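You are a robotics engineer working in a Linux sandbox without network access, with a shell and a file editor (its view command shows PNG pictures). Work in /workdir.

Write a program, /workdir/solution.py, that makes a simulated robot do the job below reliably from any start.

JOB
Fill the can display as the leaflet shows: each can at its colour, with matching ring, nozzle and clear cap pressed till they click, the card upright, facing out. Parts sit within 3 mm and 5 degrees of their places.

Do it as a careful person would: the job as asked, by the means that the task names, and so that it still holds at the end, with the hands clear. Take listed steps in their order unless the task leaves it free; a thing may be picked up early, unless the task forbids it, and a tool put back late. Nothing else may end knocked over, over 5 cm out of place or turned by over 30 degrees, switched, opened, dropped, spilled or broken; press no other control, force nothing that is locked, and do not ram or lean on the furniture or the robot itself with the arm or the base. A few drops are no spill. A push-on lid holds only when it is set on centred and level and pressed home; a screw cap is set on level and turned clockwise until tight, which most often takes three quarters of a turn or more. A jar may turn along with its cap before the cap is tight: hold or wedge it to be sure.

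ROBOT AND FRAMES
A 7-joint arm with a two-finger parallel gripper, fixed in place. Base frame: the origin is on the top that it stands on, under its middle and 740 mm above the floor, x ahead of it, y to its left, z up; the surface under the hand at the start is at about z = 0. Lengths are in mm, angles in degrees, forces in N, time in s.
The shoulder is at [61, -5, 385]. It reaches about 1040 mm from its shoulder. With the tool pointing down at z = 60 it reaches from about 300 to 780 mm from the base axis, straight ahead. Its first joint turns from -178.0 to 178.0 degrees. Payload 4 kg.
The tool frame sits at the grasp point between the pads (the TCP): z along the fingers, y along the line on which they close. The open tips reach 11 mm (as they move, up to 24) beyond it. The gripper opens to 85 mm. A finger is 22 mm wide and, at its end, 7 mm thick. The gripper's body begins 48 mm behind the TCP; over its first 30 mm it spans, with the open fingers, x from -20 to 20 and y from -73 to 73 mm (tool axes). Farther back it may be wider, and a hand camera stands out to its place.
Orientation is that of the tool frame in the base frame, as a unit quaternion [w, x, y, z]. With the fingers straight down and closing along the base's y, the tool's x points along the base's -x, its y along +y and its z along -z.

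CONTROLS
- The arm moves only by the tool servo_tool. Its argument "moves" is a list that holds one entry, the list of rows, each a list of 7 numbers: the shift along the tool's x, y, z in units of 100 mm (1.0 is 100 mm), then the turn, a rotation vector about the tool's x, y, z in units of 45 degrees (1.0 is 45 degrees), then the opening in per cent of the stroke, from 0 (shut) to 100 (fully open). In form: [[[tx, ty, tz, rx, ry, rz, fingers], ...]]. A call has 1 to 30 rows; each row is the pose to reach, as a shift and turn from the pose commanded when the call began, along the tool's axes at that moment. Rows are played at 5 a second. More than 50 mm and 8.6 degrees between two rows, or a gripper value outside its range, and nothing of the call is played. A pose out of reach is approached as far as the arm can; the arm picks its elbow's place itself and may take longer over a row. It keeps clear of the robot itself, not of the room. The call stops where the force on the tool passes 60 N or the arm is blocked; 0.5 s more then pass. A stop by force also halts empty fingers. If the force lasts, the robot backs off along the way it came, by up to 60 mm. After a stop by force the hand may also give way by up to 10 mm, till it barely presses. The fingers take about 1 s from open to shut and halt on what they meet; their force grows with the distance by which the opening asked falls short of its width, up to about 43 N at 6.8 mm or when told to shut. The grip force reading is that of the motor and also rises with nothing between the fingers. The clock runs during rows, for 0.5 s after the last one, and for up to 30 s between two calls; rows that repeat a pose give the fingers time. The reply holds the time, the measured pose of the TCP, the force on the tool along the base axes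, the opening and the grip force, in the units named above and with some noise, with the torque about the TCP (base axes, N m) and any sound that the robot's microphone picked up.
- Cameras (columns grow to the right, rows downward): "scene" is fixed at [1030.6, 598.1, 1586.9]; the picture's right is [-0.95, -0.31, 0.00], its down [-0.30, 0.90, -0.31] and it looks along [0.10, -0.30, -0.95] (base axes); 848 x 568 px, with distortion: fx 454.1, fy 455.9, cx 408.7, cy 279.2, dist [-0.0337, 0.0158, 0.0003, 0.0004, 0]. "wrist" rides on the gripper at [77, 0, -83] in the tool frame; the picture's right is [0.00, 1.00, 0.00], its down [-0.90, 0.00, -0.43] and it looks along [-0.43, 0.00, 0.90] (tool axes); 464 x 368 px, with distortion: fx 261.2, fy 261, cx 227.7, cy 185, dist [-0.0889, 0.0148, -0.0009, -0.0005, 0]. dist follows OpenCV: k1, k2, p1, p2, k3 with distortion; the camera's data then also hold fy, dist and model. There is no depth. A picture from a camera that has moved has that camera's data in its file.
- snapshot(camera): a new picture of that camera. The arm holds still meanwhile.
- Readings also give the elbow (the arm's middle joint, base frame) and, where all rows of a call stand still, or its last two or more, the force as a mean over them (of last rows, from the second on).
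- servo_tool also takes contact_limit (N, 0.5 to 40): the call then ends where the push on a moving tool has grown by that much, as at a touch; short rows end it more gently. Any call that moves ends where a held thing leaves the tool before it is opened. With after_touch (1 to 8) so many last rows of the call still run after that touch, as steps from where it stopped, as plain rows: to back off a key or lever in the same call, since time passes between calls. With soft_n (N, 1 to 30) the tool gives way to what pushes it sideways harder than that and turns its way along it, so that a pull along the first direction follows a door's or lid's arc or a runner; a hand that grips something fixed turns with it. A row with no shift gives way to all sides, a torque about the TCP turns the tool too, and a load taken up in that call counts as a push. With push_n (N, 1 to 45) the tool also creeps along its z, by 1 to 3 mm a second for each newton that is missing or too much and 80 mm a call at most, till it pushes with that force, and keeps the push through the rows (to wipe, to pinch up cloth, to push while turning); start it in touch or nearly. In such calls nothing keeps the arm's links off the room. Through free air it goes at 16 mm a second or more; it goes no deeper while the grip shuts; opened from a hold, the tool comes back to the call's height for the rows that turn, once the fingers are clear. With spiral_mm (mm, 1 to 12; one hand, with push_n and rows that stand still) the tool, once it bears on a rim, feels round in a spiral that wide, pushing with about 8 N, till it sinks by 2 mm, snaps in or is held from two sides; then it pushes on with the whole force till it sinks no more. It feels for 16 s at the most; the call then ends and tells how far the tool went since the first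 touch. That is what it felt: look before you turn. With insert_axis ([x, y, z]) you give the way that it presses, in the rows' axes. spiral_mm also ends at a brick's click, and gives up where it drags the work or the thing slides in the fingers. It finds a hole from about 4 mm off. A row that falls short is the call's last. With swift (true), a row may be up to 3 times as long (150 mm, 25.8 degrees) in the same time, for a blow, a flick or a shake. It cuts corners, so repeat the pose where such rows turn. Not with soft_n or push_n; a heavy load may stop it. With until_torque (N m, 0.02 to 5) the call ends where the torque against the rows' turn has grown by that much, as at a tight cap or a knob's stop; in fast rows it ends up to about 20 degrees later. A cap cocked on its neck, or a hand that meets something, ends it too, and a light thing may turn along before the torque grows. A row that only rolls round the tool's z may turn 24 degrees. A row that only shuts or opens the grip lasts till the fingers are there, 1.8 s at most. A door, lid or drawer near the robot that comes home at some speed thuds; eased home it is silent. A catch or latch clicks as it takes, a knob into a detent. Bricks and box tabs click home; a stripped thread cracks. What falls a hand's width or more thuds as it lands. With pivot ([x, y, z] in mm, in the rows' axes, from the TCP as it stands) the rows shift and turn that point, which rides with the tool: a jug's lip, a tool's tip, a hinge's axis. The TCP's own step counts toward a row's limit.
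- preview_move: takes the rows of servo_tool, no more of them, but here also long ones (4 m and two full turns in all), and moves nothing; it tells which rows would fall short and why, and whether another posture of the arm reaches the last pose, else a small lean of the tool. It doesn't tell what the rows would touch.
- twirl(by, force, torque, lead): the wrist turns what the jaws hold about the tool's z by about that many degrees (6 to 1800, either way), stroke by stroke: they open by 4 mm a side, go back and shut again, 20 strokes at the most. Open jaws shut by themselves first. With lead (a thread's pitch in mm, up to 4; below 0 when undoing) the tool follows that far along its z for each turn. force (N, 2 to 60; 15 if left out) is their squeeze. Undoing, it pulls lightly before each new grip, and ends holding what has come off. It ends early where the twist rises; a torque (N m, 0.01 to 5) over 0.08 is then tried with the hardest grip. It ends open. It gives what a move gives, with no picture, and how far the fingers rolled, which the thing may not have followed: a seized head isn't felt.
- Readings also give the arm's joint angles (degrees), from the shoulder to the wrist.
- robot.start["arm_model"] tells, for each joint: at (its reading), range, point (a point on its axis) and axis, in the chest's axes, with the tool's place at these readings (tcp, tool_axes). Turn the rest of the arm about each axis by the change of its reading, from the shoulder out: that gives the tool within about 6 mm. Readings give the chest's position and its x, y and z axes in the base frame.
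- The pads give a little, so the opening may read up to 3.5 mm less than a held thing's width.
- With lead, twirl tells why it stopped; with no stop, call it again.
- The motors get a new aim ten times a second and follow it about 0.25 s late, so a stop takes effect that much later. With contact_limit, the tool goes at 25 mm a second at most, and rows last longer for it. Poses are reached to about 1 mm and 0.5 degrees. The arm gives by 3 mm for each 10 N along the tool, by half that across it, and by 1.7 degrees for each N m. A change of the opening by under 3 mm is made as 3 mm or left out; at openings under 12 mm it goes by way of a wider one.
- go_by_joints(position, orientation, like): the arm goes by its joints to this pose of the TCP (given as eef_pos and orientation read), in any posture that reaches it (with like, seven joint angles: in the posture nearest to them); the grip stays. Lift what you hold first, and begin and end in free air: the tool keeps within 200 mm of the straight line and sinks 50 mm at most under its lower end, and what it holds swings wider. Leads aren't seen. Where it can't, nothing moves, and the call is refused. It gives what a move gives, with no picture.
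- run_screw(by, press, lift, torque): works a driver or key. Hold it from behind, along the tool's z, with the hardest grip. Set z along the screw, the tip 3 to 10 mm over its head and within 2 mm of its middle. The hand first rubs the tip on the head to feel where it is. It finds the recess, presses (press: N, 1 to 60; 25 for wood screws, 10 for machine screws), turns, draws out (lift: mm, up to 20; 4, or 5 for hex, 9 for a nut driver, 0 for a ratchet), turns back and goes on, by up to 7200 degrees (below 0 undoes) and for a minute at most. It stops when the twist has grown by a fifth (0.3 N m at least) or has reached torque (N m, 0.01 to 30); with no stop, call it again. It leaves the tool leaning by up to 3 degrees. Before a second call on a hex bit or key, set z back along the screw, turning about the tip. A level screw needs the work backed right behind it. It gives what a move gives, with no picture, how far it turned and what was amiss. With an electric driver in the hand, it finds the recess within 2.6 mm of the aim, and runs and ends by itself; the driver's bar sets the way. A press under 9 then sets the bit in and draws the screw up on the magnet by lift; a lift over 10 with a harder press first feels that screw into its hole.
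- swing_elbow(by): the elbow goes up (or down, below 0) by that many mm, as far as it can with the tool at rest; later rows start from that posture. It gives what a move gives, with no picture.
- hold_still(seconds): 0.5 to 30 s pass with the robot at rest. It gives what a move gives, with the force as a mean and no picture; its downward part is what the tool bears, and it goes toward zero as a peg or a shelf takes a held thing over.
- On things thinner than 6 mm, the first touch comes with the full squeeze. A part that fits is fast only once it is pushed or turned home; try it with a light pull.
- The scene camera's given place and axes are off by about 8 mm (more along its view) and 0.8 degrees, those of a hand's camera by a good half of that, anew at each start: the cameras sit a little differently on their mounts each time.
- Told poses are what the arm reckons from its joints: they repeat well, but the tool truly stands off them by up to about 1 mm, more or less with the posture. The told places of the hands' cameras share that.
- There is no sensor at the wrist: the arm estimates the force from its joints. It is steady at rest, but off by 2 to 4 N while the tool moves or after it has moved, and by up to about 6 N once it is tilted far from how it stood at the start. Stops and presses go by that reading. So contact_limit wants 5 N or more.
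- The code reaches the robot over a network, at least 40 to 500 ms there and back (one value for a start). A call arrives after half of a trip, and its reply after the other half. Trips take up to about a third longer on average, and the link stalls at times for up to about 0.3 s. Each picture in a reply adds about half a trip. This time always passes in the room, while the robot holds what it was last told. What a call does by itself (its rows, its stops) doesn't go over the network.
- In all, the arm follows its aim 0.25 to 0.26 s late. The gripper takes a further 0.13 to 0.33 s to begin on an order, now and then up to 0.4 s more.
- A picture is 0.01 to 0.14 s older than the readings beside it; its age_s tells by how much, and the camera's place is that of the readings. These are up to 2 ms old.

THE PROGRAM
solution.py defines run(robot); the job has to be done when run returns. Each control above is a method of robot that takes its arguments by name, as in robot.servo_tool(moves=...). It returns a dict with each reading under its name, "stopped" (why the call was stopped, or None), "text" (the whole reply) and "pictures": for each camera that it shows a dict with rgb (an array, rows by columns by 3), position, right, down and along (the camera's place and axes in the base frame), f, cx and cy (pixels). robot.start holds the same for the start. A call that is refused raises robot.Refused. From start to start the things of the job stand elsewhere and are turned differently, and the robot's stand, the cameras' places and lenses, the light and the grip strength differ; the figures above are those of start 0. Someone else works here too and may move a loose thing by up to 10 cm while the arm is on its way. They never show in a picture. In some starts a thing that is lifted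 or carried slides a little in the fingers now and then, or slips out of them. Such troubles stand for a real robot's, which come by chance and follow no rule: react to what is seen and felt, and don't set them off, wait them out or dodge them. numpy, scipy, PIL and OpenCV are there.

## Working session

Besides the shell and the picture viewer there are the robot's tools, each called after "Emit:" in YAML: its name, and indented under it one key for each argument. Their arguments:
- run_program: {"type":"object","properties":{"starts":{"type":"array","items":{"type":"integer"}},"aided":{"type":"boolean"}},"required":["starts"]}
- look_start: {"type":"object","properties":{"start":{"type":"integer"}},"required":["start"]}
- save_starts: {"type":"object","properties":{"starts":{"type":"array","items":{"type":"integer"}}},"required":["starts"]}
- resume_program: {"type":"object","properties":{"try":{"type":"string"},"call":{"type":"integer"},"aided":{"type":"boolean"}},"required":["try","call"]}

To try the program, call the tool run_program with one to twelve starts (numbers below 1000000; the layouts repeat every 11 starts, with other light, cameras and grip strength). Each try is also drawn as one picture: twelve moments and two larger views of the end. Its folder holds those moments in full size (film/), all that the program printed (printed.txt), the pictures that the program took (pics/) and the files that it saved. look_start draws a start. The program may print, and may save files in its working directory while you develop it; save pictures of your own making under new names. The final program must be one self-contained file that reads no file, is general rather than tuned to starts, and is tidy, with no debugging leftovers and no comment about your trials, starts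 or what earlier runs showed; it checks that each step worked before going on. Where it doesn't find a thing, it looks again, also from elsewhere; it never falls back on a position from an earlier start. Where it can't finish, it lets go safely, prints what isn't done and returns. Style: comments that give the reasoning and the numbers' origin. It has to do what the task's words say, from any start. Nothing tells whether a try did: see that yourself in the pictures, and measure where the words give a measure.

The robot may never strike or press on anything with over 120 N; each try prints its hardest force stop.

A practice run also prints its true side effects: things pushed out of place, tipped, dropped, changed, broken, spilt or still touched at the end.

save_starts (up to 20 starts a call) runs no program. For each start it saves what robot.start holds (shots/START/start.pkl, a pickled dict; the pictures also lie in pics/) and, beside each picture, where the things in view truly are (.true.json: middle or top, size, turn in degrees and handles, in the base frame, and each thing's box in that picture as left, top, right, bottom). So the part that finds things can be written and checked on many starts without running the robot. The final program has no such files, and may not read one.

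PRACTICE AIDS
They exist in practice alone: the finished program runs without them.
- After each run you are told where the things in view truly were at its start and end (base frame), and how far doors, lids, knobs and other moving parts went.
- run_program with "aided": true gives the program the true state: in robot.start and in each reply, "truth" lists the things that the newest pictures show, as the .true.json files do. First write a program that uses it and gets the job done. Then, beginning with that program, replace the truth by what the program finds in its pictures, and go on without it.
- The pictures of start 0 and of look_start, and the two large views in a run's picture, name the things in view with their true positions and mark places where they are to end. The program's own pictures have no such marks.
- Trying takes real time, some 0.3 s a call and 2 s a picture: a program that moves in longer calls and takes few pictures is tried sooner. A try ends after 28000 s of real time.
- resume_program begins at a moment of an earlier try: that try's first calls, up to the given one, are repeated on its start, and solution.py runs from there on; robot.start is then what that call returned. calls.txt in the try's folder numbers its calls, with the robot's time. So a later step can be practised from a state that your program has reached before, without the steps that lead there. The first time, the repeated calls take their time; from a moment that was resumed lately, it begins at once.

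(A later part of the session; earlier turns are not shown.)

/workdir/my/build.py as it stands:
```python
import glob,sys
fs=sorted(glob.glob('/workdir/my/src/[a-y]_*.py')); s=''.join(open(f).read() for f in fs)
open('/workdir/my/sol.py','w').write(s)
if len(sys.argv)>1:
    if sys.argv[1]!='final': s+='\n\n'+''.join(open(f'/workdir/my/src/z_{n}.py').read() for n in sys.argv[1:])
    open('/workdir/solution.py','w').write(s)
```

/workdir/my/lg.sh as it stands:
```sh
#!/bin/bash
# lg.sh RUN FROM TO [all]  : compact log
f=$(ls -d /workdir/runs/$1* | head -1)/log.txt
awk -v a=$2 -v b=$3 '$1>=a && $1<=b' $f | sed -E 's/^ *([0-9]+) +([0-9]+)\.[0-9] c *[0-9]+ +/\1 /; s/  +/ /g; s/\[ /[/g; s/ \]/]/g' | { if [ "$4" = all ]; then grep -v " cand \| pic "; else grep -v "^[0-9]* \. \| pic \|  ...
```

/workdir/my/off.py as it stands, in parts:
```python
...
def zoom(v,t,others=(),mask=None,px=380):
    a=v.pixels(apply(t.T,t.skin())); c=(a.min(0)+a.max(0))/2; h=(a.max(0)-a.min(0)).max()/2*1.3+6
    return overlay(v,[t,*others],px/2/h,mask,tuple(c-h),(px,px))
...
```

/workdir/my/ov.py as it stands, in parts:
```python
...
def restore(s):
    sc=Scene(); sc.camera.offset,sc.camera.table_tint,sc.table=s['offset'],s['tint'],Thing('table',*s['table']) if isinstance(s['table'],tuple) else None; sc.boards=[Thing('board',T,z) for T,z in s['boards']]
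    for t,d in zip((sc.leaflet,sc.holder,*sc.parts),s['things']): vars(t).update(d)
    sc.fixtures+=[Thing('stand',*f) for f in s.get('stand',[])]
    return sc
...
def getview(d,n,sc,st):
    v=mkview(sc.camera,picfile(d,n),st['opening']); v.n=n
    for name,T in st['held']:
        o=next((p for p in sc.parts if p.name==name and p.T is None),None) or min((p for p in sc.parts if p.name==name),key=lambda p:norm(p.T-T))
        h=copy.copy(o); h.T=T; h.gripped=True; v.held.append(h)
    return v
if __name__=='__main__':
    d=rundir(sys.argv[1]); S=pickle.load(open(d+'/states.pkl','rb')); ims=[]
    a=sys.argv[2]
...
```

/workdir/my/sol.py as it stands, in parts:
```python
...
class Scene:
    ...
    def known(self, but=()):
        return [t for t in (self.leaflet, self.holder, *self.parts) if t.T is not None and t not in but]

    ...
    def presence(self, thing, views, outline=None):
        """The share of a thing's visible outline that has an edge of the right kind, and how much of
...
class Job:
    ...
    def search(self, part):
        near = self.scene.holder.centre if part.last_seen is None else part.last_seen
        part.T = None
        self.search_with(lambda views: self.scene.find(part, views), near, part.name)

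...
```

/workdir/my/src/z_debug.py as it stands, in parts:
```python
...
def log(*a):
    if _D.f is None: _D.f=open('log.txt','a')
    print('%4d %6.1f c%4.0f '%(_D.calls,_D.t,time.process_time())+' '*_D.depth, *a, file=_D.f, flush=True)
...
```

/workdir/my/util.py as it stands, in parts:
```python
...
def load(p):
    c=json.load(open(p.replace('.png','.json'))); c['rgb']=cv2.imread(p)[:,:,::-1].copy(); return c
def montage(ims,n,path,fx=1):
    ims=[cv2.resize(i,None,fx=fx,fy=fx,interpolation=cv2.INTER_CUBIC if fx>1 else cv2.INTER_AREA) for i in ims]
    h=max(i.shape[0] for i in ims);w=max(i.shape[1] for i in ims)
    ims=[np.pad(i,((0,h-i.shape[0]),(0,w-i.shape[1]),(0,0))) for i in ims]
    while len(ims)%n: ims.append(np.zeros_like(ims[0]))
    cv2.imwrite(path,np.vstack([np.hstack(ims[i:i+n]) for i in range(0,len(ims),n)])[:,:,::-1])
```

```bash
cd /workdir/my; W=170 ./lg.sh 036_start53 280 372 all | grep -v "display\|gripfit" | head -120; tail -5 ../runs/036_start53/printed.txt | cut -c1-400
```

```text
280 grip [5.7 -0. 24.8] pitch 180.0 blue ring [507.8 47.8 151.6] t0 y180 ERR [-0.2 0.8 0.6] tilt 0/176
281 . servo 3 [501.8 45.6 170.2] F [0.1 -0.6 0.2] op 39.2 g 39.6 q 
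282 . servo 13 T [502.5 45.2 151.4] F [0.5 0. 2.4] op 39.2 g 39.4 q stopped in row 7: the force on the tool changed by as much as was asked; the commanded pose now lies o
283 . servo 3 [502.1 45.4 170.3] F [-0.4 0.5 -0.5] op 39.2 g 40.1 q 
284 . servo 3 [502.4 46.9 170.1] F [-1.1 0.1 1.] op 39.2 g 40.0 q 
285 grip [5.7 -0. 24.8] pitch 180.0 blue ring [508. 47. 151.5] t0 y180 ERR [0. 1. 0.5] tilt 0/177
286 . servo 3 [502.6 48.3 169.9] F [-1.3 0.4 0.7] op 39.2 g 40.2 q 
287 . servo 13 T [502.4 48.6 149.1] F [0.2 -0.7 0.2] op 39.2 g 39.6 q stopped in row 9: the force on the tool changed by as much as was asked; the commanded pose now lies
288 . servo 3 [502.2 48.1 170.8] F [0.2 -1.2 1.3] op 39.2 g 39.4 q 
289 . servo 3 [502.7 47.4 170.8] F [0.1 -0.7 -0.7] op 39.2 g 39.2 q 
290 grip [5.7 -0. 24.8] pitch 180.0 blue ring [508.3 47.5 151.8] t0 y180 ERR [0.3 1.5 -0.2] tilt 0/174
291 . servo 3 [503.5 46.3 170.5] F [-0.2 0.1 -0.4] op 39.2 g 39.9 q 
292 . servo 13 T [504.2 46.9 150.7] F [-0.3 -0.2 1.5] op 39.2 g 40.2 q stopped in row 8: the force on the tool changed by as much as was asked; the commanded pose now lie
293 . servo 3 [503.7 45.5 169.9] F [0.3 0.5 0.5] op 39.2 g 39.5 q 
294 . servo 3 [502.7 46.6 169.9] F [-0.2 1.5 -0.5] op 39.2 g 39.6 q 
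295 grip [5.7 -0. 24.8] pitch 180.0 blue ring [508.3 47. 151.1] t0 y180 ERR [0.3 1. 0.1] tilt 0/174
296 . servo 3 [500.8 48. 170.1] F [0.3 0.6 -0.7] op 39.2 g 39.8 q 
297 . servo 13 T [501.6 47.4 140.3] F [-1.5 0. 0.2] op 39.2 g 39.3 q stopped in row 10: the force on the tool changed by as much as was asked; the commanded pose now lies
298 . servo 3 [501.2 48.2 141.1] F [-0.8 -0.6 0.1] op 39.2 g 39.4 q 
299 . servo 3 [500.6 48. 138.7] F [-0.8 -2.1 0.9] op 39.2 g 39.6 q 
300 . servo 3 [501.3 47.3 137.3] F [-0.8 0.4 4.6] op 39.2 g 40.2 q 
301 . servo 3 [502.3 48. 137.5] F [-2. -0.2 8.] op 39.2 g 39.7 q 
302 . servo 3 [501.8 48.3 137.3] F [-1.8 1.1 11.] op 39.2 g 39.7 q 
303 . servo 3 [502.1 48.2 136.4] F [-2. -0.1 14.5] op 38.8 g 39.9 q 
304 . servo 3 [501.8 47.7 136.] F [-1.7 -0.1 18.3] op 38.8 g 40.2 q 
305 . servo 3 [501.8 47.4 135.8] F [-2.8 0.3 22.6] op 38.8 g 40.2 q 
306 . servo 3 [501.1 47.6 136.4] F [0.4 -0.9 1.2] op 38.8 g 40.2 q 
306 pressed False
306 > leave blue ring False
307 . servo 2 [501.2 47.5 136.6] F [-0.4 0.5 0.8] op 50.8 g 0.0 q 
308 . servo 4 [500.8 48. 186.6] F [0.3 -0.7 1.1] op 50.8 g 0.1 q 
308 > press_home blue ring
309 . servo 2 [500.8 48. 186.5] F [0.4 -0.7 1.2] op 24.8 g 0.0 q 
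310 . servo 3 [507.9 47.3 178.9] F [-0. 0.3 0.2] op 24.8 g 0.0 q 
311 . servo 3 [508.1 47. 160.9] F [0.7 0.8 -0.3] op 24.8 g 0.0 q 
312 . servo 7 T [508.8 47.1 147.8] F [0.3 0.3 0.4] op 24.8 g 0.0 q stopped in row 5: the force on the tool changed by as much as was asked; the commanded pose now lies on
313 . servo 3 [508.9 47.1 147.8] F [0.5 0.3 -0.1] op 24.8 g 0.0 q 
314 . servo 3 [508.8 47. 147.7] F [0.4 0.6 4.4] op 24.8 g 0.6 q 
315 . servo 3 [508.9 47.1 147.7] F [-0.6 0.2 9.5] op 24.8 g 0.0 q 
316 . servo 3 [508.8 47.1 147.7] F [-0.6 0.5 13.2] op 24.8 g 0.9 q 
317 . servo 3 [509.1 47.1 147.6] F [-2. 0.5 19.1] op 25.2 g 1.4 q 
318 . servo 3 [509. 47.3 147.6] F [-1.4 0.1 22.7] op 25.2 g 2.0 q 
319 . servo 3 [509.3 47.4 147.5] F [-2.8 0. 28.5] op 25.6 g 2.4 q 
320 . servo 3 [509.2 47.4 147.5] F [-2.8 0.4 32.4] op 25.6 g 3.0 q 
321 . servo 3 [509.2 47.1 147.4] F [-3. 0.7 37.8] op 26.0 g 4.2 q 
322 . servo 3 [508.7 47. 147.8] F [0.7 0.7 1.8] op 24.8 g 0.8 q 
322 pressed False
323 . servo 4 [508. 47.3 197.] F [0.2 1.1 -0.5] op 24.8 g 0.1 q 
324 . servo 2 [508. 47.3 196.9] F [0.2 1.2 -0.4] op 85.2 g 0.0 q 
324 !! TROUBLE the blue ring did not click
324 > pick blue ring
325 . servo 2 [508. 47.3 196.9] F [0.3 1.2 -0.4] op 85.2 g 0.0 q 
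325 > inspect blue ring
326 . go_by [537.4 46.5 292.5] F [0.8 1.6 1.4] op 85.2 g 0.0 q [5 34 0 82 -1 71 -4] 
328 . go_by [508.2 -20.9 282.] F [-0.5 2.8 0.5] op 85.2 g 0.1 q [-15 29 2 95 -23 63 -62] 
329 = blue ring [508. 48.3 120.3] t2 y-149 ERR [0. 1.3 2.3] tilt 2/180 pres [1.0, 1.0]
329 take c0.4 [508.5 48.4 139.1] lean2 head-164 q [6. 35. 0. 101. 0. 45. 10.]
330 . servo 2 [508.2 -20.6 281.9] F [-0.4 2.7 0.4] op 55.2 g 0.1 q 
331 . go_by [508.5 48.5 188.6] F [0.8 -0.3 0.] op 55.2 g 0.0 q [6 36 -1 101 1 45 10] 
332 place blue ring [508.1 47.9 120.3] t2 y-149 ERR [0.1 0.9 2.3] tilt 2/180 pres 1.00 0.20
333 . servo 3 [508.5 48.3 188.9] F [0.7 -0.3 -0.1] op 55.2 g 0.0 q 
334 . servo 15 T [508.4 48.2 139.2] F [1.9 0.2 -0.3] op 55.2 g 0.0 q 
335 place blue ring [508.2 47.7 120.3] t2 y-149 ERR [0.2 0.7 2.3] tilt 2/180 pres 1.00 0.19
336 . servo 3 [508.5 48.2 139.3] F [1.8 0.3 -0.3] op 55.2 g 0.0 q 
337 . servo 2 [508.5 48.1 139.4] F [1.9 0.2 0.] op 37.6 g 40.0 q 
337 took [0.1 0. 25.1] pitch -180.0
338 . servo 4 [509.1 48.1 199.3] F [1.3 -0.8 0.4] op 37.6 g 39.5 q 
338 > deliver blue ring True
338 bring True [508.1 47. 137.6] lean0 head-180 q [6. 33. 0. 102. -0. 45. -6.]
339 . go_by [508. 47.1 204.1] F [0.3 1. -1.] op 37.6 g 39.8 q [6 33 0 102 0 44 -5] 
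340 grip [0.1 0. 25.1] pitch -180.0 blue ring [508.1 47.4 184.9] t0 y-180 ERR [0.1 1.4 2.9] tilt 0/178
340 > insert blue ring
341 . servo 4 [507.8 47. 170.8] F [-0.1 0.4 -0.3] op 37.6 g 39.3 q 
342 grip [0.1 0. 25.1] pitch -180.0 blue ring [507.6 47.4 151.5] t0 y-180 ERR [0.6 1.4 2.5] tilt 0/178
343 . servo 3 [507.9 47. 170.9] F [-0.1 0.8 0.] op 37.6 g 39.6 q 
344 . servo 13 T [508. 47.2 139.9] F [-0.6 0.5 2.1] op 37.6 g 39.7 q stopped in row 10: the force on the tool changed by as much as was asked; the commanded pose now lies
345 . servo 3 [508.1 47.2 139.9] F [-0.7 0.7 1.9] op 37.6 g 39.8 q 
346 . servo 3 [508.2 47.3 139.9] F [-1.6 0.7 5.7] op 37.6 g 39.7 q 
347 . servo 3 [508.2 47.3 139.3] F [-3. 0.6 11.] op 37.6 g 39.6 q 
348 . servo 3 [508.2 47.3 139.2] F [-3.5 1.2 15.8] op 37.6 g 40.0 q 
349 . servo 3 [508.3 47.5 139.2] F [-3.7 0.2 19.7] op 37.6 g 40.0 q 
350 . servo 3 [508.4 47.5 139.2] F [-5.1 1. 25.8] op 37.6 g 40.2 q 
351 . servo 3 [507.8 47.1 139.4] F [0.1 1.5 2.6] op 37.6 g 40.5 q 
351 pressed False
351 > leave blue ring False
352 . servo 2 [507.7 47.1 139.4] F [0.3 1.4 1.9] op 50.8 g 0.1 q 
353 . servo 4 [507.7 47.2 189.7] F [0.7 0.1 1.] op 50.8 g 0.0 q 
353 > press_home blue ring
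354 . servo 2 [507.8 47.3 189.7] F [0.9 0.1 1.] op 24.8 g 0.2 q 
355 . servo 3 [507.8 47.5 178.9] F [0.5 -0.2 1.3] op 24.8 g 0.0 q 
356 . servo 3 [507.4 47. 160.7] F [0.2 0.6 0.6] op 24.8 g 0.1 q 
357 . servo 7 T [508.3 47.2 147.5] F [1.1 -0.4 2.] op 24.8 g 0.1 q stopped in row 6: the force on the tool changed by as much as was asked; the commanded pose now lies on
358 . servo 3 [508.4 47.2 147.5] F [1.1 -0.3 1.5] op 24.8 g 0.1 q 
359 . servo 3 [508.6 47.2 147.5] F [0.2 -0.5 5.4] op 24.8 g 0.1 q 
360 . servo 3 [508.6 47.1 147.5] F [-0.6 -0.1 11.2] op 24.8 g 0.1 q 
361 . servo 3 [508.6 47.4 147.4] F [-0.9 -0.9 15.] op 24.8 g 1.0 q 
362 . servo 3 [508.6 47.4 147.4] F [-1.4 -0.7 20.7] op 25.2 g 1.4 q 
363 . servo 3 [508.7 47.4 147.4] F [-2.4 -0.8 24.6] op 25.2 g 1.6 q 
364 . servo 3 [508.9 47.4 147.2] F [-4.2 -0.9 30.8] op 25.6 g 1.9 q 
365 . servo 3 [508.9 47.2 147.2] F [-4.2 -0.7 34.5] op 25.6 g 2.9 q 
366 . servo 3 [508.7 47.3 147.1] F [-3.7 -0.9 39.9] op 26.0 g 3.9 q 
367 . servo 3 [508.4 47.1 147.4] F [0.7 -1.1 2.5] op 24.8 g 0.1 q 
367 pressed False
368 . servo 4 [508.1 47.1 197.2] F [0.3 -0.8 1.6] op 24.8 g 0.0 q 
369 . servo 2 [508.2 47. 197.2] F [0.2 -0.7 1.7] op 85.2 g 0.1 q 
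369 !! TROUBLE the blue ring did not click
369 > pick blue ring
370 . servo 2 [508.2 47. 197.2] F [0.2 -0.7 1.7] op 85.2 g 0.0 q 
370 > inspect blue ring
371 . go_by [537.4 46.8 293.1] F [-0.3 1.1 0.8] op 85.2 g 0.1 q [5 34 0 82 -1 71 -4] 
the blue ring did not click; trying again
the blue ring did not click; trying again
the blue ring did not click; trying again
Stopped: the blue ring could not be fitted.
Not done: red ring, green ring, blue ring, nozzle, nozzle, nozzle, nozzle, cap, cap, cap, cap, card.
```

```bash
cd /workdir/my; python ov.py 036_start53 222,224,227,230,245,247,250,253 4 z
```

```text
(no output)
```

View /workdir/my/a.png

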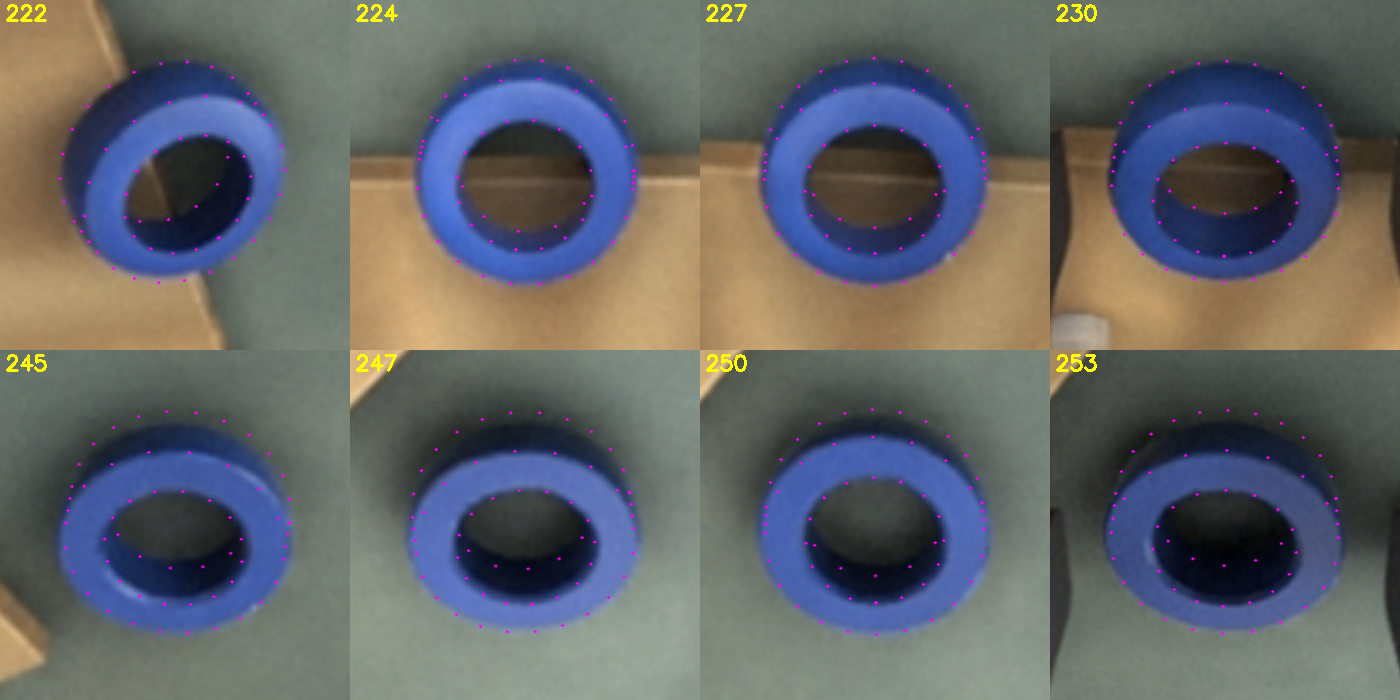

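```bash
cd /workdir/my; cat > t66.py <<'E'
import glob,re,sys
n=0
for d in sorted(glob.glob('/workdir/runs/0[1-9]*')):
    try: L=open(d+'/log.txt').read().split('\n')
    except: continue
    if not any('SURVEY' in l for l in L): continue
    n+=1
    for i,l in enumerate(L):
        m=re.search('TROUBLE the (.*) slipped out',l)
        if m:
            prev=[x for x in L[:i] if ' . ' in x][-1]
            pos=re.search(r'(servo|go_by).*?\[(.*?)\]',prev)
            nxt=next((x for x in L[i:] if '= '+m.group(1) in x),'')
            print(d[-11:],m.group(1),pos.group(1),pos.group(2).split(),re.sub(r'\s+',' ',nxt[20:])[:110])
print(n)
E
python t66.py
```

```text
020_start26 card go_by ['390.4', '341.5', '129.5'] 
020_start35 green can go_by ['736.9', '-52.3', '261.7'] = green can [693.1 -25.2 32.1] t79 y-40 ERR [ 0.1 -1.2 -0.9] tilt 79/80 pres [0.63, 0.72]
020_start35 green can servo ['691.5', '-23.2', '160.9'] = green can [697.9 -20.3 33.7] t83 y-14 ERR [-0.1 -0.3 0.7] tilt 83/80 pres [0.87, 0.74]
020_start35 card go_by ['453.7', '249.7', '347.9'] 
020_start36 cap go_by ['393.5', '403.2', '185.4'] = cap [376.5 446.4 27.5] t0 y-3 ERR [-0.5 -0.6 -0.5] tilt 0/0 pres [1.0, 0.83]
020_start36 card servo ['767.6', '35.1', '145.5'] = card [767.7 31. 40.5] t0 y133 ERR [-1.3 -1. -0.5] tilt 0/3 dyaw-0.1 pres [0.86, 0.85]
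020_start42 green can servo ['676.9', '-130.9', '187.1'] = green can [ 672.8 -130.4 70.5] t0 y3 ERR [ 0.8 0.6 -0.5] tilt 0/0 pres [0.72, 0.89]
020_start43 red can servo ['191.1', '-243.4', '217.5'] = red can [ 190.2 -241.9 70.5] t0 y1 ERR [ 0.2 1.1 -0.5] tilt 0/0 pres [0.82, 0.85]
036_start50 red ring go_by ['437.6', '507.2', '124.'] = red ring [423.3 530.7 14. ] t0 y-1 ERR [ 0.3 -0.3 -0. ] tilt 0/0 pres [0.98, 0.99]
036_start50 cap go_by ['435.1', '475.1', '192.2'] = cap [429. 499.3 24.8] t13 y-3 ERR [0. 0.3 0.8] tilt 13/13 pres [0.95, 0.74]
036_start53 blue ring go_by ['475.8', '115.7', '187.4'] = blue ring [371.9 129.6 6.1] t7 y-1 ERR [-0.1 0.6 0.1] tilt 7/180 pres [0.88, 0.71]
33
```

```bash
cd /workdir/my; python ov.py 036_start49 312,313,315,316,317,318,321,324,329,332,335,338 4 z 2>&1 | tail -3; grep " pic " ../runs/036_start49/log.txt | awk '$1>305 && $1<342 {print $1}' | tr '\n' ' '
```

```text
    st=S[n]; sc=restore(st); v=getview(d,n,sc,st)
       ~^^^
KeyError: 312
306 310 313 316 318 321 324 329 332 335 338 340 
```

```bash
cd /workdir/my; python ov.py 036_start49 310,313,316,318,321,324,329,332 4 z 2>&1 | tail -3; W=400 ./lg.sh 036_start49 325 340; W=250 ./lg.sh 036_start49 385 404 | head -20
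```

```text
325 > pick nozzle
326 > inspect nozzle
332 find ['nozzle [501.9 296.1 16.] t0 y-1 ERR [0.9 0.1 0.] tilt 0/0', 'nozzle [526.1 330.1 16.] t0 y0 ERR [0.1 0.1 0.] tilt 0/0', 'nozzle [323.1 134.8 7.4] t90 y-35 ERR [-98.9 -62.2 -8.6] tilt 90/0', 'nozzle [422.5 196.3 16.] t0 y0 ERR [0.5 -0.7 0.] tilt 0/0']
338 find ['nozzle [501.9 296.1 16.] t0 y-1 ERR [0.9 0.1 0.] tilt 0/0', 'nozzle [526.1 330.1 16.] t0 y0 ERR [0.1 0.1 0.] tilt 0/0', 'nozzle None', 'nozzle [422.5 196.3 16.] t0 y0 ERR [0.5 -0.7 0.] tilt 0/0']
338 > search nozzle
385 find ['nozzle [501.9 296.1 16.] t0 y-1 ERR [0.9 0.1 0.] tilt 0/0', 'nozzle [526.1 330.1 16.] t0 y0 ERR [0.1 0.1 0.] tilt 0/0', 'nozzle None', 'nozzle [422.5 196.3 16.] t0 y0 ERR [0.5 -0.7 0.] tilt 0/0']
392 find ['nozzle [501.9 296.1 16.] t0 y-1 ERR [0.9 0.1 0.] tilt 0/0', 'nozzle [526.1 330.1 16.] t0 y0 ERR [0.1 0.1 0.] tilt 0/0', 'nozzle None', 'nozzle [422.5 196.3 16.] t0 y0 ERR [0.5 -0.7 0.] tilt 0/0']
396 find ['nozzle [501.9 296.1 16.] t0 y-1 ERR [0.9 0.1 0.] tilt 0/0', 'nozzle [526.1 330.1 16.] t0 y0 ERR [0.1 0.1 0.] tilt 0/0', 'nozzle None', 'nozzle [422.5 196.3 16.] t0 y0 ERR [0.5 -0.7 0.] tilt 0/0']
400 find ['nozzle [501.9 296.1 16.] t0 y-1 ERR [0.9 0.1 0.] tilt 0/0', 'nozzle [526.1 330.1 16.] t0 y0 ERR [0.1 0.1 0.] tilt 0/0', 'nozzle None', 'nozzle [422.5 196.3 16.] t0 y0 ERR [0.5 -0.7 0.] tilt 0/0']
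404 find ['nozzle [501.9 296.1 16.] t0 y-1 ERR [0.9 0.1 0.] tilt 0/0', 'nozzle [526.1 330.1 16.] t0 y0 ERR [0.1 0.1 0.] tilt 0/0', 'nozzle [975.5 -493.5 8.] t0 y-1 ERR [553.5 -690.5 -8.] tilt 0/0', 'nozzle [422.5 196.3 16.] t0 y0 ERR [0.5 -0.7 0.] ti
404 Traceback (most recent call last):
404 END
```

View /workdir/my/a.png

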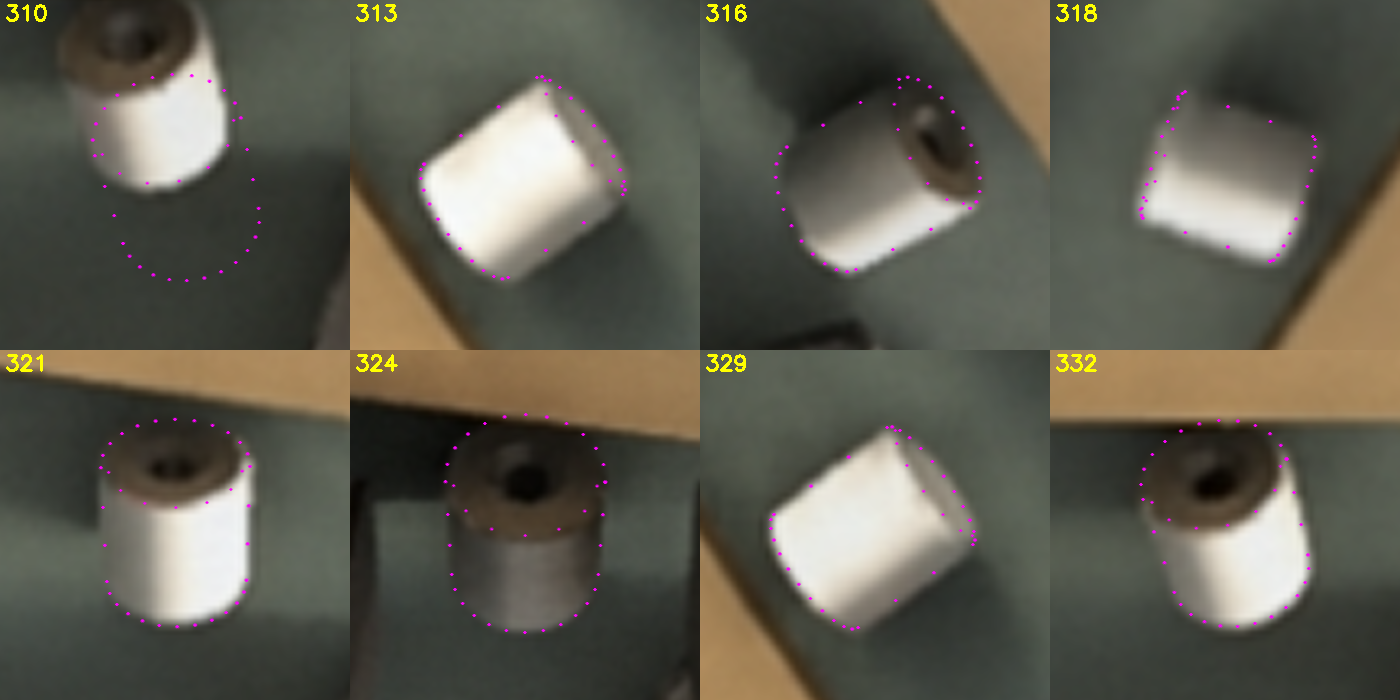

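```bash
cd /workdir/my; cat t38.py; cat off.py; cat > t67.py <<'E'
from ov import *
import re
ims=[]
for d in sorted(glob.glob('/workdir/runs/0[2-9]*')):
    try: L=open(d+'/log.txt').read().split('\n'); S=pickle.load(open(d+'/states.pkl','rb'))
    except: continue
    for i,l in enumerate(L):
        m=re.search('TROUBLE the (.*) is no longer',l)
        if m:
            n=int(l.split()[0]); 
            if n not in S: continue
            st=S[n]; sc=restore(st); v=getview(d,n,sc,st)
            sub=[t for t in sc.known() if t.name==m.group(1)]
            t=min(sub,key=lambda t:norm(t.centre-v.tool[:3,3])); im=zoom(v,t,px=280)
            cv2.putText(im,'%s %d p%.2f'%(d[-11:],n,sc.presence(t,[v])[0]),(5,20),0,.5,(255,255,0),1); ims.append(im)
montage(ims,5,'/workdir/my/a.png')
E
python t67.py
```

```text
from ov import *
import re
ims=[]
for d in sorted(glob.glob('/workdir/runs/%s*'%sys.argv[1])):
    if not os.path.exists(d+'/states.pkl'): continue
    S=pickle.load(open(d+'/states.pkl','rb'))
    for l in open(d+'/log.txt'):
        if '> find_again' in l:
            n=int(l.split()[0]); name=l.split('find_again')[1].strip(); ns=[k for k in sorted(S) if k<=n][-2:]
            sc=restore(S[ns[0]]); vs=[getview(d,k,sc,S[k]) for k in ns]
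            for p in sc.known():
                if p.name==name and sc.gone(p,vs):
                    for v in vs:
                        pr,vi=sc.presence(p,[v])
                        if vi>.6 and p.shows_from(v.T[:3,3]):
                            im=zoom(v,p,mask=sc.masks(p,[v])[0],px=230); cv2.putText(im,'%s/%d p%.2f d%.0f'%(d.split('start')[1],v.n,pr,norm(p.centre-v.T[:3,3])),(3,15),0,.5,(255,255,0),1); ims.append(im)
montage(ims,6,'/workdir/my/a.png')
import sys,glob,json,time,os,subprocess; sys.path.insert(0,'/workdir/my')
os.environ['OMP_NUM_THREADS']=os.environ['OPENBLAS_NUM_THREADS']='1'
import cv2; cv2.setNumThreads(1)
subprocess.run([sys.executable,'/workdir/my/build.py'])
from sol import *
from util import load,montage
np.set_printoptions(suppress=True,precision=1,linewidth=170)
def truth(s): return json.load(open(f'/workdir/shots/{s%11}/pics/000_scene.true.json'))['things']
def mkview(cam,f,op=85):
    v=View(cam,load(f),op); v.name=f; return v
def overlay(v,things,k=1.,mask=None,box=None,size=None):
    box=box or (0,0); size=size or (int(464*k),int(368*k))
    rgb=v.rgb if mask is None else np.uint8(v.rgb*(.55+.45*mask[...,None]))
    im=cv2.warpAffine(rgb,np.array([[k,0,-k*box[0]],[0,k,-k*box[1]]],float),size,flags=cv2.INTER_CUBIC)
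    for t in things:
        if t.T is None: continue
        e=apply(inv(t.T),v.T[None,:3,3])
        for P,c in (t.outline(e) if hasattr(t,'outline') else [(rectangle(0,0,*t.size,(12,12)),0)]):
            for p in (v.pixels(apply(t.T,P.reshape(-1,3)))-box)*k:
                if abs(p).max()<3000: cv2.circle(im,(int(p[0]*8),int(p[1]*8)),7,(255,0,255) if c else (0,255,255),-1,cv2.LINE_AA,3)
    return im
def zoom(v,t,others=(),mask=None,px=380):
    a=v.pixels(apply(t.T,t.skin())); c=(a.min(0)+a.max(0))/2; h=(a.max(0)-a.min(0)).max()/2*1.3+6
    return overlay(v,[t,*others],px/2/h,mask,tuple(c-h),(px,px))
def errs(sc,s):
    out=[]
    for t in truth(s):
        n=t['name'].replace(' pocket','').replace(' colour','').replace('spray ','').replace('clear over','').replace('can display ','').replace('display ','')
        c=[p for p in sc.known() if p.name==n]
        if not c: out.append(f'{n} MISSING'); continue
        p=min(c,key=lambda p:norm(p.centre-t['centre'])); e=norm(p.centre-t['centre']); dt=angle_from_up(p.T[:3,2])-t['tilt']
        dy=(np.degrees(np.arctan2(p.T[1,0],p.T[0,0]))-t['yaw']+180)%360-180 if not p.round else 0
        if e>3 or abs(dt)>4 or abs(dy)>2: out.append(f'{n} {p.centre-t["centre"]} dt{dt:.0f} dy{dy:.0f}')
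    return out
```

View /workdir/my/a.png

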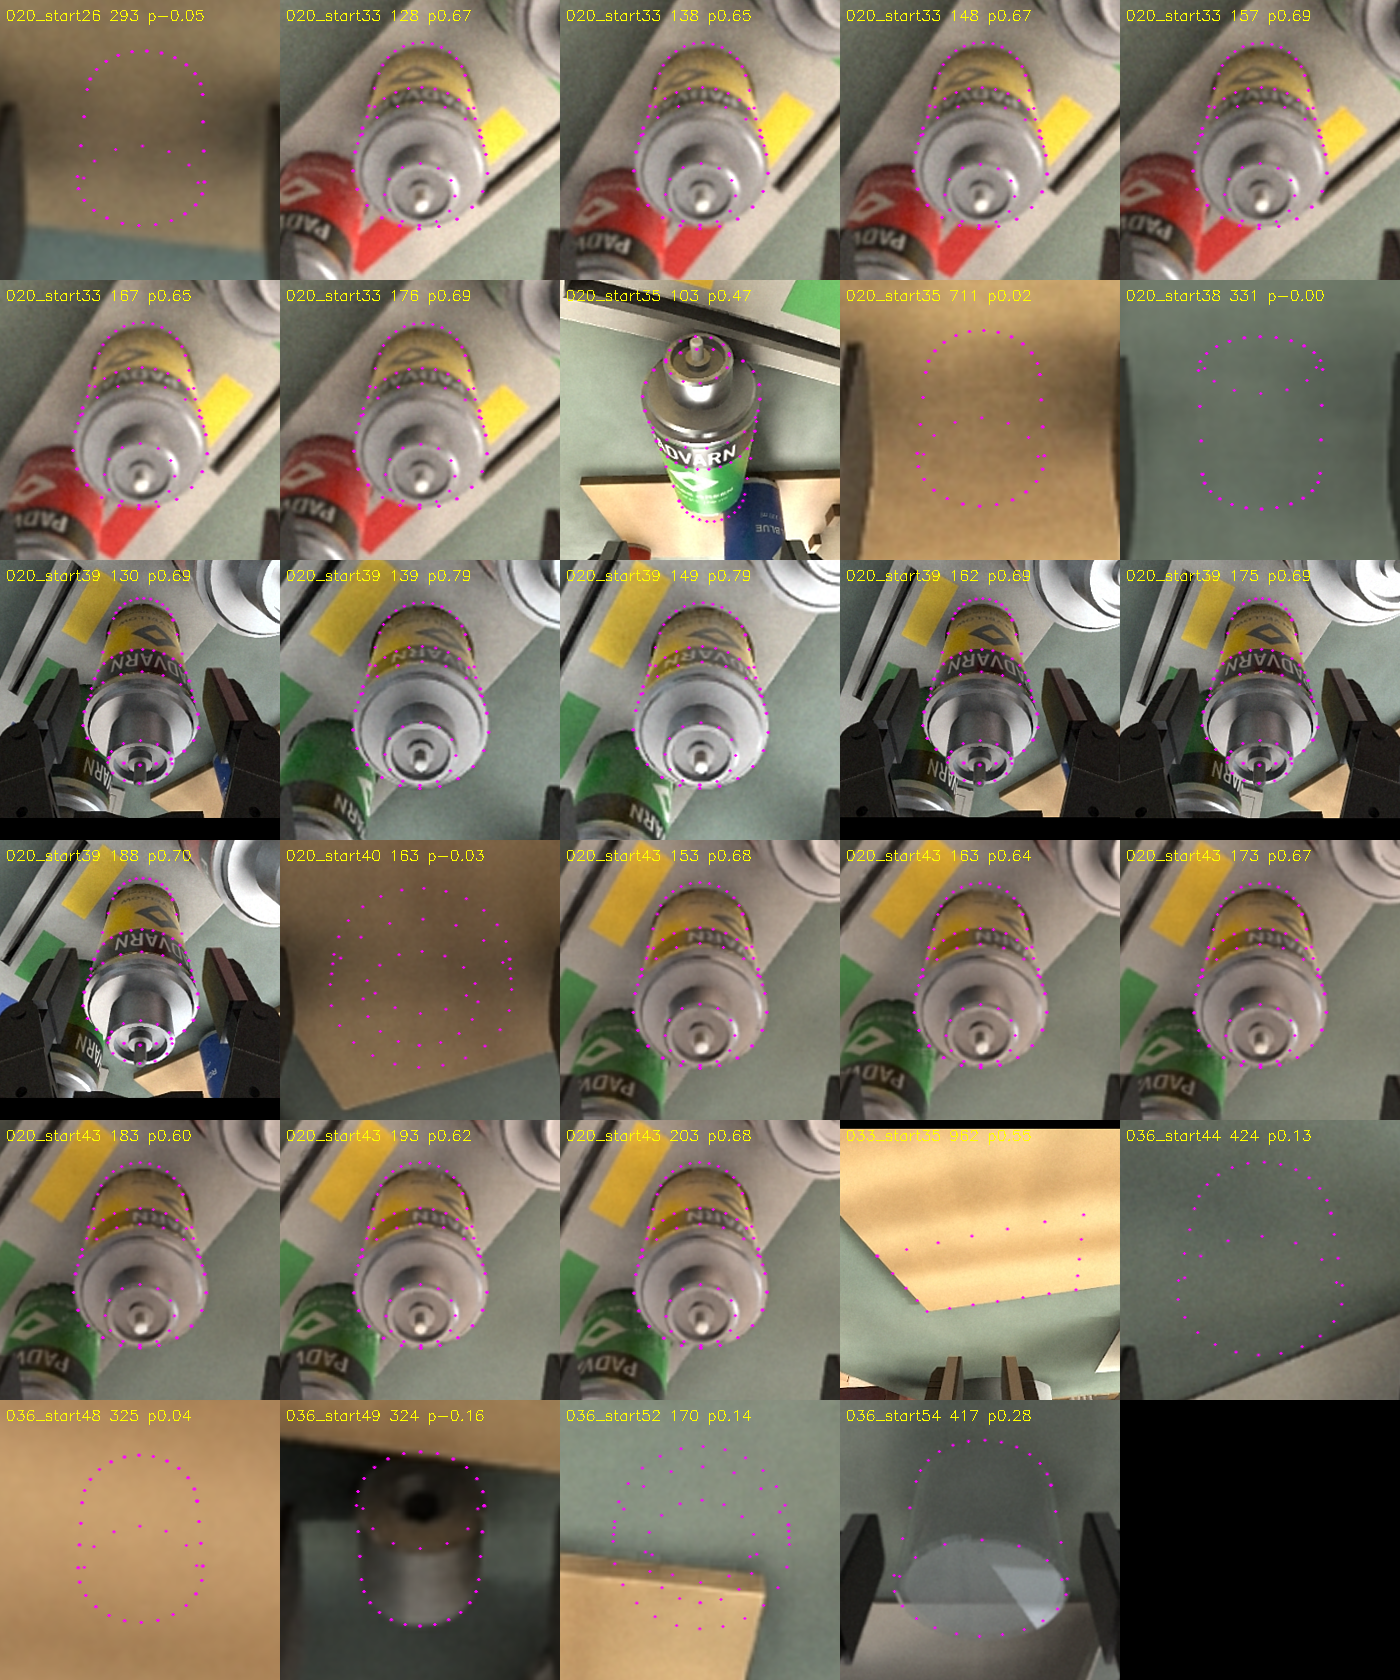

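```bash
cd /workdir/my; cat build.py ed.py src/z_exp2.py; cat src/a_geometry.py | head -60
```

```text
import glob,sys
fs=sorted(glob.glob('/workdir/my/src/[a-y]_*.py')); s=''.join(open(f).read() for f in fs)
open('/workdir/my/sol.py','w').write(s)
if len(sys.argv)>1:
    if sys.argv[1]!='final': s+='\n\n'+''.join(open(f'/workdir/my/src/z_{n}.py').read() for n in sys.argv[1:])
    open('/workdir/solution.py','w').write(s)
def sub(f,a,b,n=1):
    p='/workdir/my/src/'+[x for x in __import__('os').listdir('/workdir/my/src') if x.startswith(f)][0]; s=open(p).read()
    assert s.count(a)==n,(f,s.count(a),a[:80]); open(p,'w').write(s.replace(a,b))
def between(f,a,b,new):
    p='/workdir/my/src/'+[x for x in __import__('os').listdir('/workdir/my/src') if x.startswith(f)][0]; s=open(p).read()
    assert s.count(a)==1,(f,s.count(a),a[:80]); i=s.index(a); j=s.index(b,i+len(a)) if b else len(s); open(p,'w').write(s[:i]+new+s[j:])

def _truth(job):
    job.arm.look(); tr=_D.truth
    if isinstance(tr,dict): tr=tr.get('things') or [t for v in tr.values() for t in (v['things'] if isinstance(v,dict) else v)]
    return {k:t for t in tr for k in ('display card','holder') if k in t['name']}
def run(robot):
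    r=_Robot(robot); job=Job(r); arm=job.arm
    S=pickle.load(open('/workdir/runs/026_start26/states.pkl','rb')); _restore(job.scene,S[max(n for n in S if n<645)]); arm.unknown_below=0; arm.asked=100*50/85
    _D.calls=645
    H=job.scene.holder.T; out=-H[:3,1]; side=H[:3,0]; origin=apply(H,np.array([[0,-52.5,0]]))[0]*[1,1,0]; axes=downward(np.degrees(np.arctan2(out[1],out[0]))); lat=[0]
    def at(across,up):
        p=origin+out*(across+11)+side*lat[0]; return pose([p[0],p[1],21.1+up],axes)
    def hand(across,up,drop,back):
        # finger A's tip at (across, up); B is lower by drop and further out by back
        R=about(Z,np.degrees(np.arcsin(back/57)))@about(out,np.degrees(np.arcsin(drop/57)))
        along=np.cross(Z,out)       # A is on the +along side
        tip=origin+out*across+side*lat[0]+along*28.5+up*Z
        return pose(tip+R@(11*out-28.5*along+21.1*Z),R@axes)
    edge=-1; E0=None; arm.follow([at(75,1.3),at(90,1.3)],step=10)
    for pre,z0,lift in [(7,-1,15),(6,-1,15),(6,-1,18)]*4:
        arm.follow([hand(90,10,0,4)]); arm.reach(hand(90,1,0,4))
        P=[hand(edge+68,z0,0,4)]+[hand(edge+65-pre,z0,0,4)]*2
        for up in np.linspace(0,lift,6)[1:]: P+=[hand(edge+(65**2-up**2)**.5-pre,up+z0,max(up-2,0),4)]
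        x=(65**2-lift**2)**.5-pre; drop=lift-2
        P+=[hand(edge+x+2,lift+z0,drop,0),hand(edge+x+4,lift+z0,drop,-4)]
        arm.follow(P,step=8,rest=1); c=_truth(job)['display card']; t1=90-c['tilt']
        P=[]
        for a in np.linspace(np.arcsin(lift/65),np.pi/2,18)[1:]:
            P+=[hand(edge+(65-pre)*np.cos(a)+4+np.interp(a,[1,np.pi/2],[0,-.5]),65*np.sin(a)+z0,drop,-4)]
        arm.follow(P,rest=2)
        f=arm.force; c=_truth(job)['display card']; t2=c['tilt']; arm.follow([shifted(arm.aim,8*out)]); arm.rise(20); T=_truth(job); c=T['display card']
        print(pre,z0,lift,'mid %.0f end %.0f'%(t1,t2),f,'card %.1f z %.0f tilt %.0f yaw %.0f'%((c['centre']-origin)@out,c['centre'][2],c['tilt'],c['yaw']),T.get('holder',{}).get('centre'))
        lat[0]=(c['centre']-origin)@side; edge=(T['holder']['centre']-origin)@out+52.7
        if c['centre'][2]>20:
            arm.follow([at(-29,85),at(-29,60),at(15,60),at(15,85)],step=10)
            c=_truth(job)['display card']; lat[0]=(c['centre']-origin)@side
        if c['centre'][2]>5 or (c['centre']-origin)@out>53: print('stop',c); break
        arm.follow([at(90,85),at(90,10)])
"""Fill the can display: cans, rings, nozzles, caps and last the card, in the leaflet's order.

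Everything is found with the wrist camera, by laying the outlines of known shapes over its
pictures. Lengths are in mm, angles in degrees, forces in N; poses are 4x4 matrices in the base
frame, and most functions take whole stacks of them at once.
"""
import copy
import itertools

import cv2
import numpy as np
from numpy.linalg import inv, norm
from scipy.spatial.transform import Rotation

X, Y, Z = np.eye(3)
HEADINGS = np.arange(0, 360, 15)
RANDOM = np.random.default_rng(0)


class Trouble(Exception):
    """A step did not work out, but may be tried again; the message says which."""


class Halt(Exception):
    """It is not safe, or of no use, to go on."""


# ---------------------------------------------------------------------------------- geometry

def pose(place=(0, 0, 0), axes=np.eye(3)):
    place, axes = np.asarray(place, float), np.asarray(axes, float)
    T = np.zeros(np.broadcast_shapes(place.shape[:-1], axes.shape[:-2]) + (4, 4))
    T[..., :3, :3], T[..., :3, 3], T[..., 3, 3] = axes, place, 1
    return T


def spin(vector):
    """The rotation matrix of a rotation vector."""
    vector = np.asarray(vector, float)
    axes = Rotation.from_rotvec(vector.reshape(-1, 3), degrees=True).as_matrix()
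    return axes.reshape(vector.shape[:-1] + (3, 3))


def about(axis, angle):
    return spin(np.multiply.outer(angle, axis))


def turn_between(A, B):
    """The rotation vector from pose A to pose B, in A's axes."""
    return Rotation.from_matrix(A[:3, :3].T @ B[:3, :3]).as_rotvec(degrees=True)


def downward(heading, lean=0):
    """Tool axes with the fingers down and the camera looking towards the heading. The lean
    swings the fingers that way too, about the line on which they close."""
    return about(Z, heading) @ about(-Y, lean) @ np.diag([-1., 1, -1])


def apply(T, points):
    return points @ np.swapaxes(T[..., :3, :3], -1, -2) + T[..., None, :3, 3]
```

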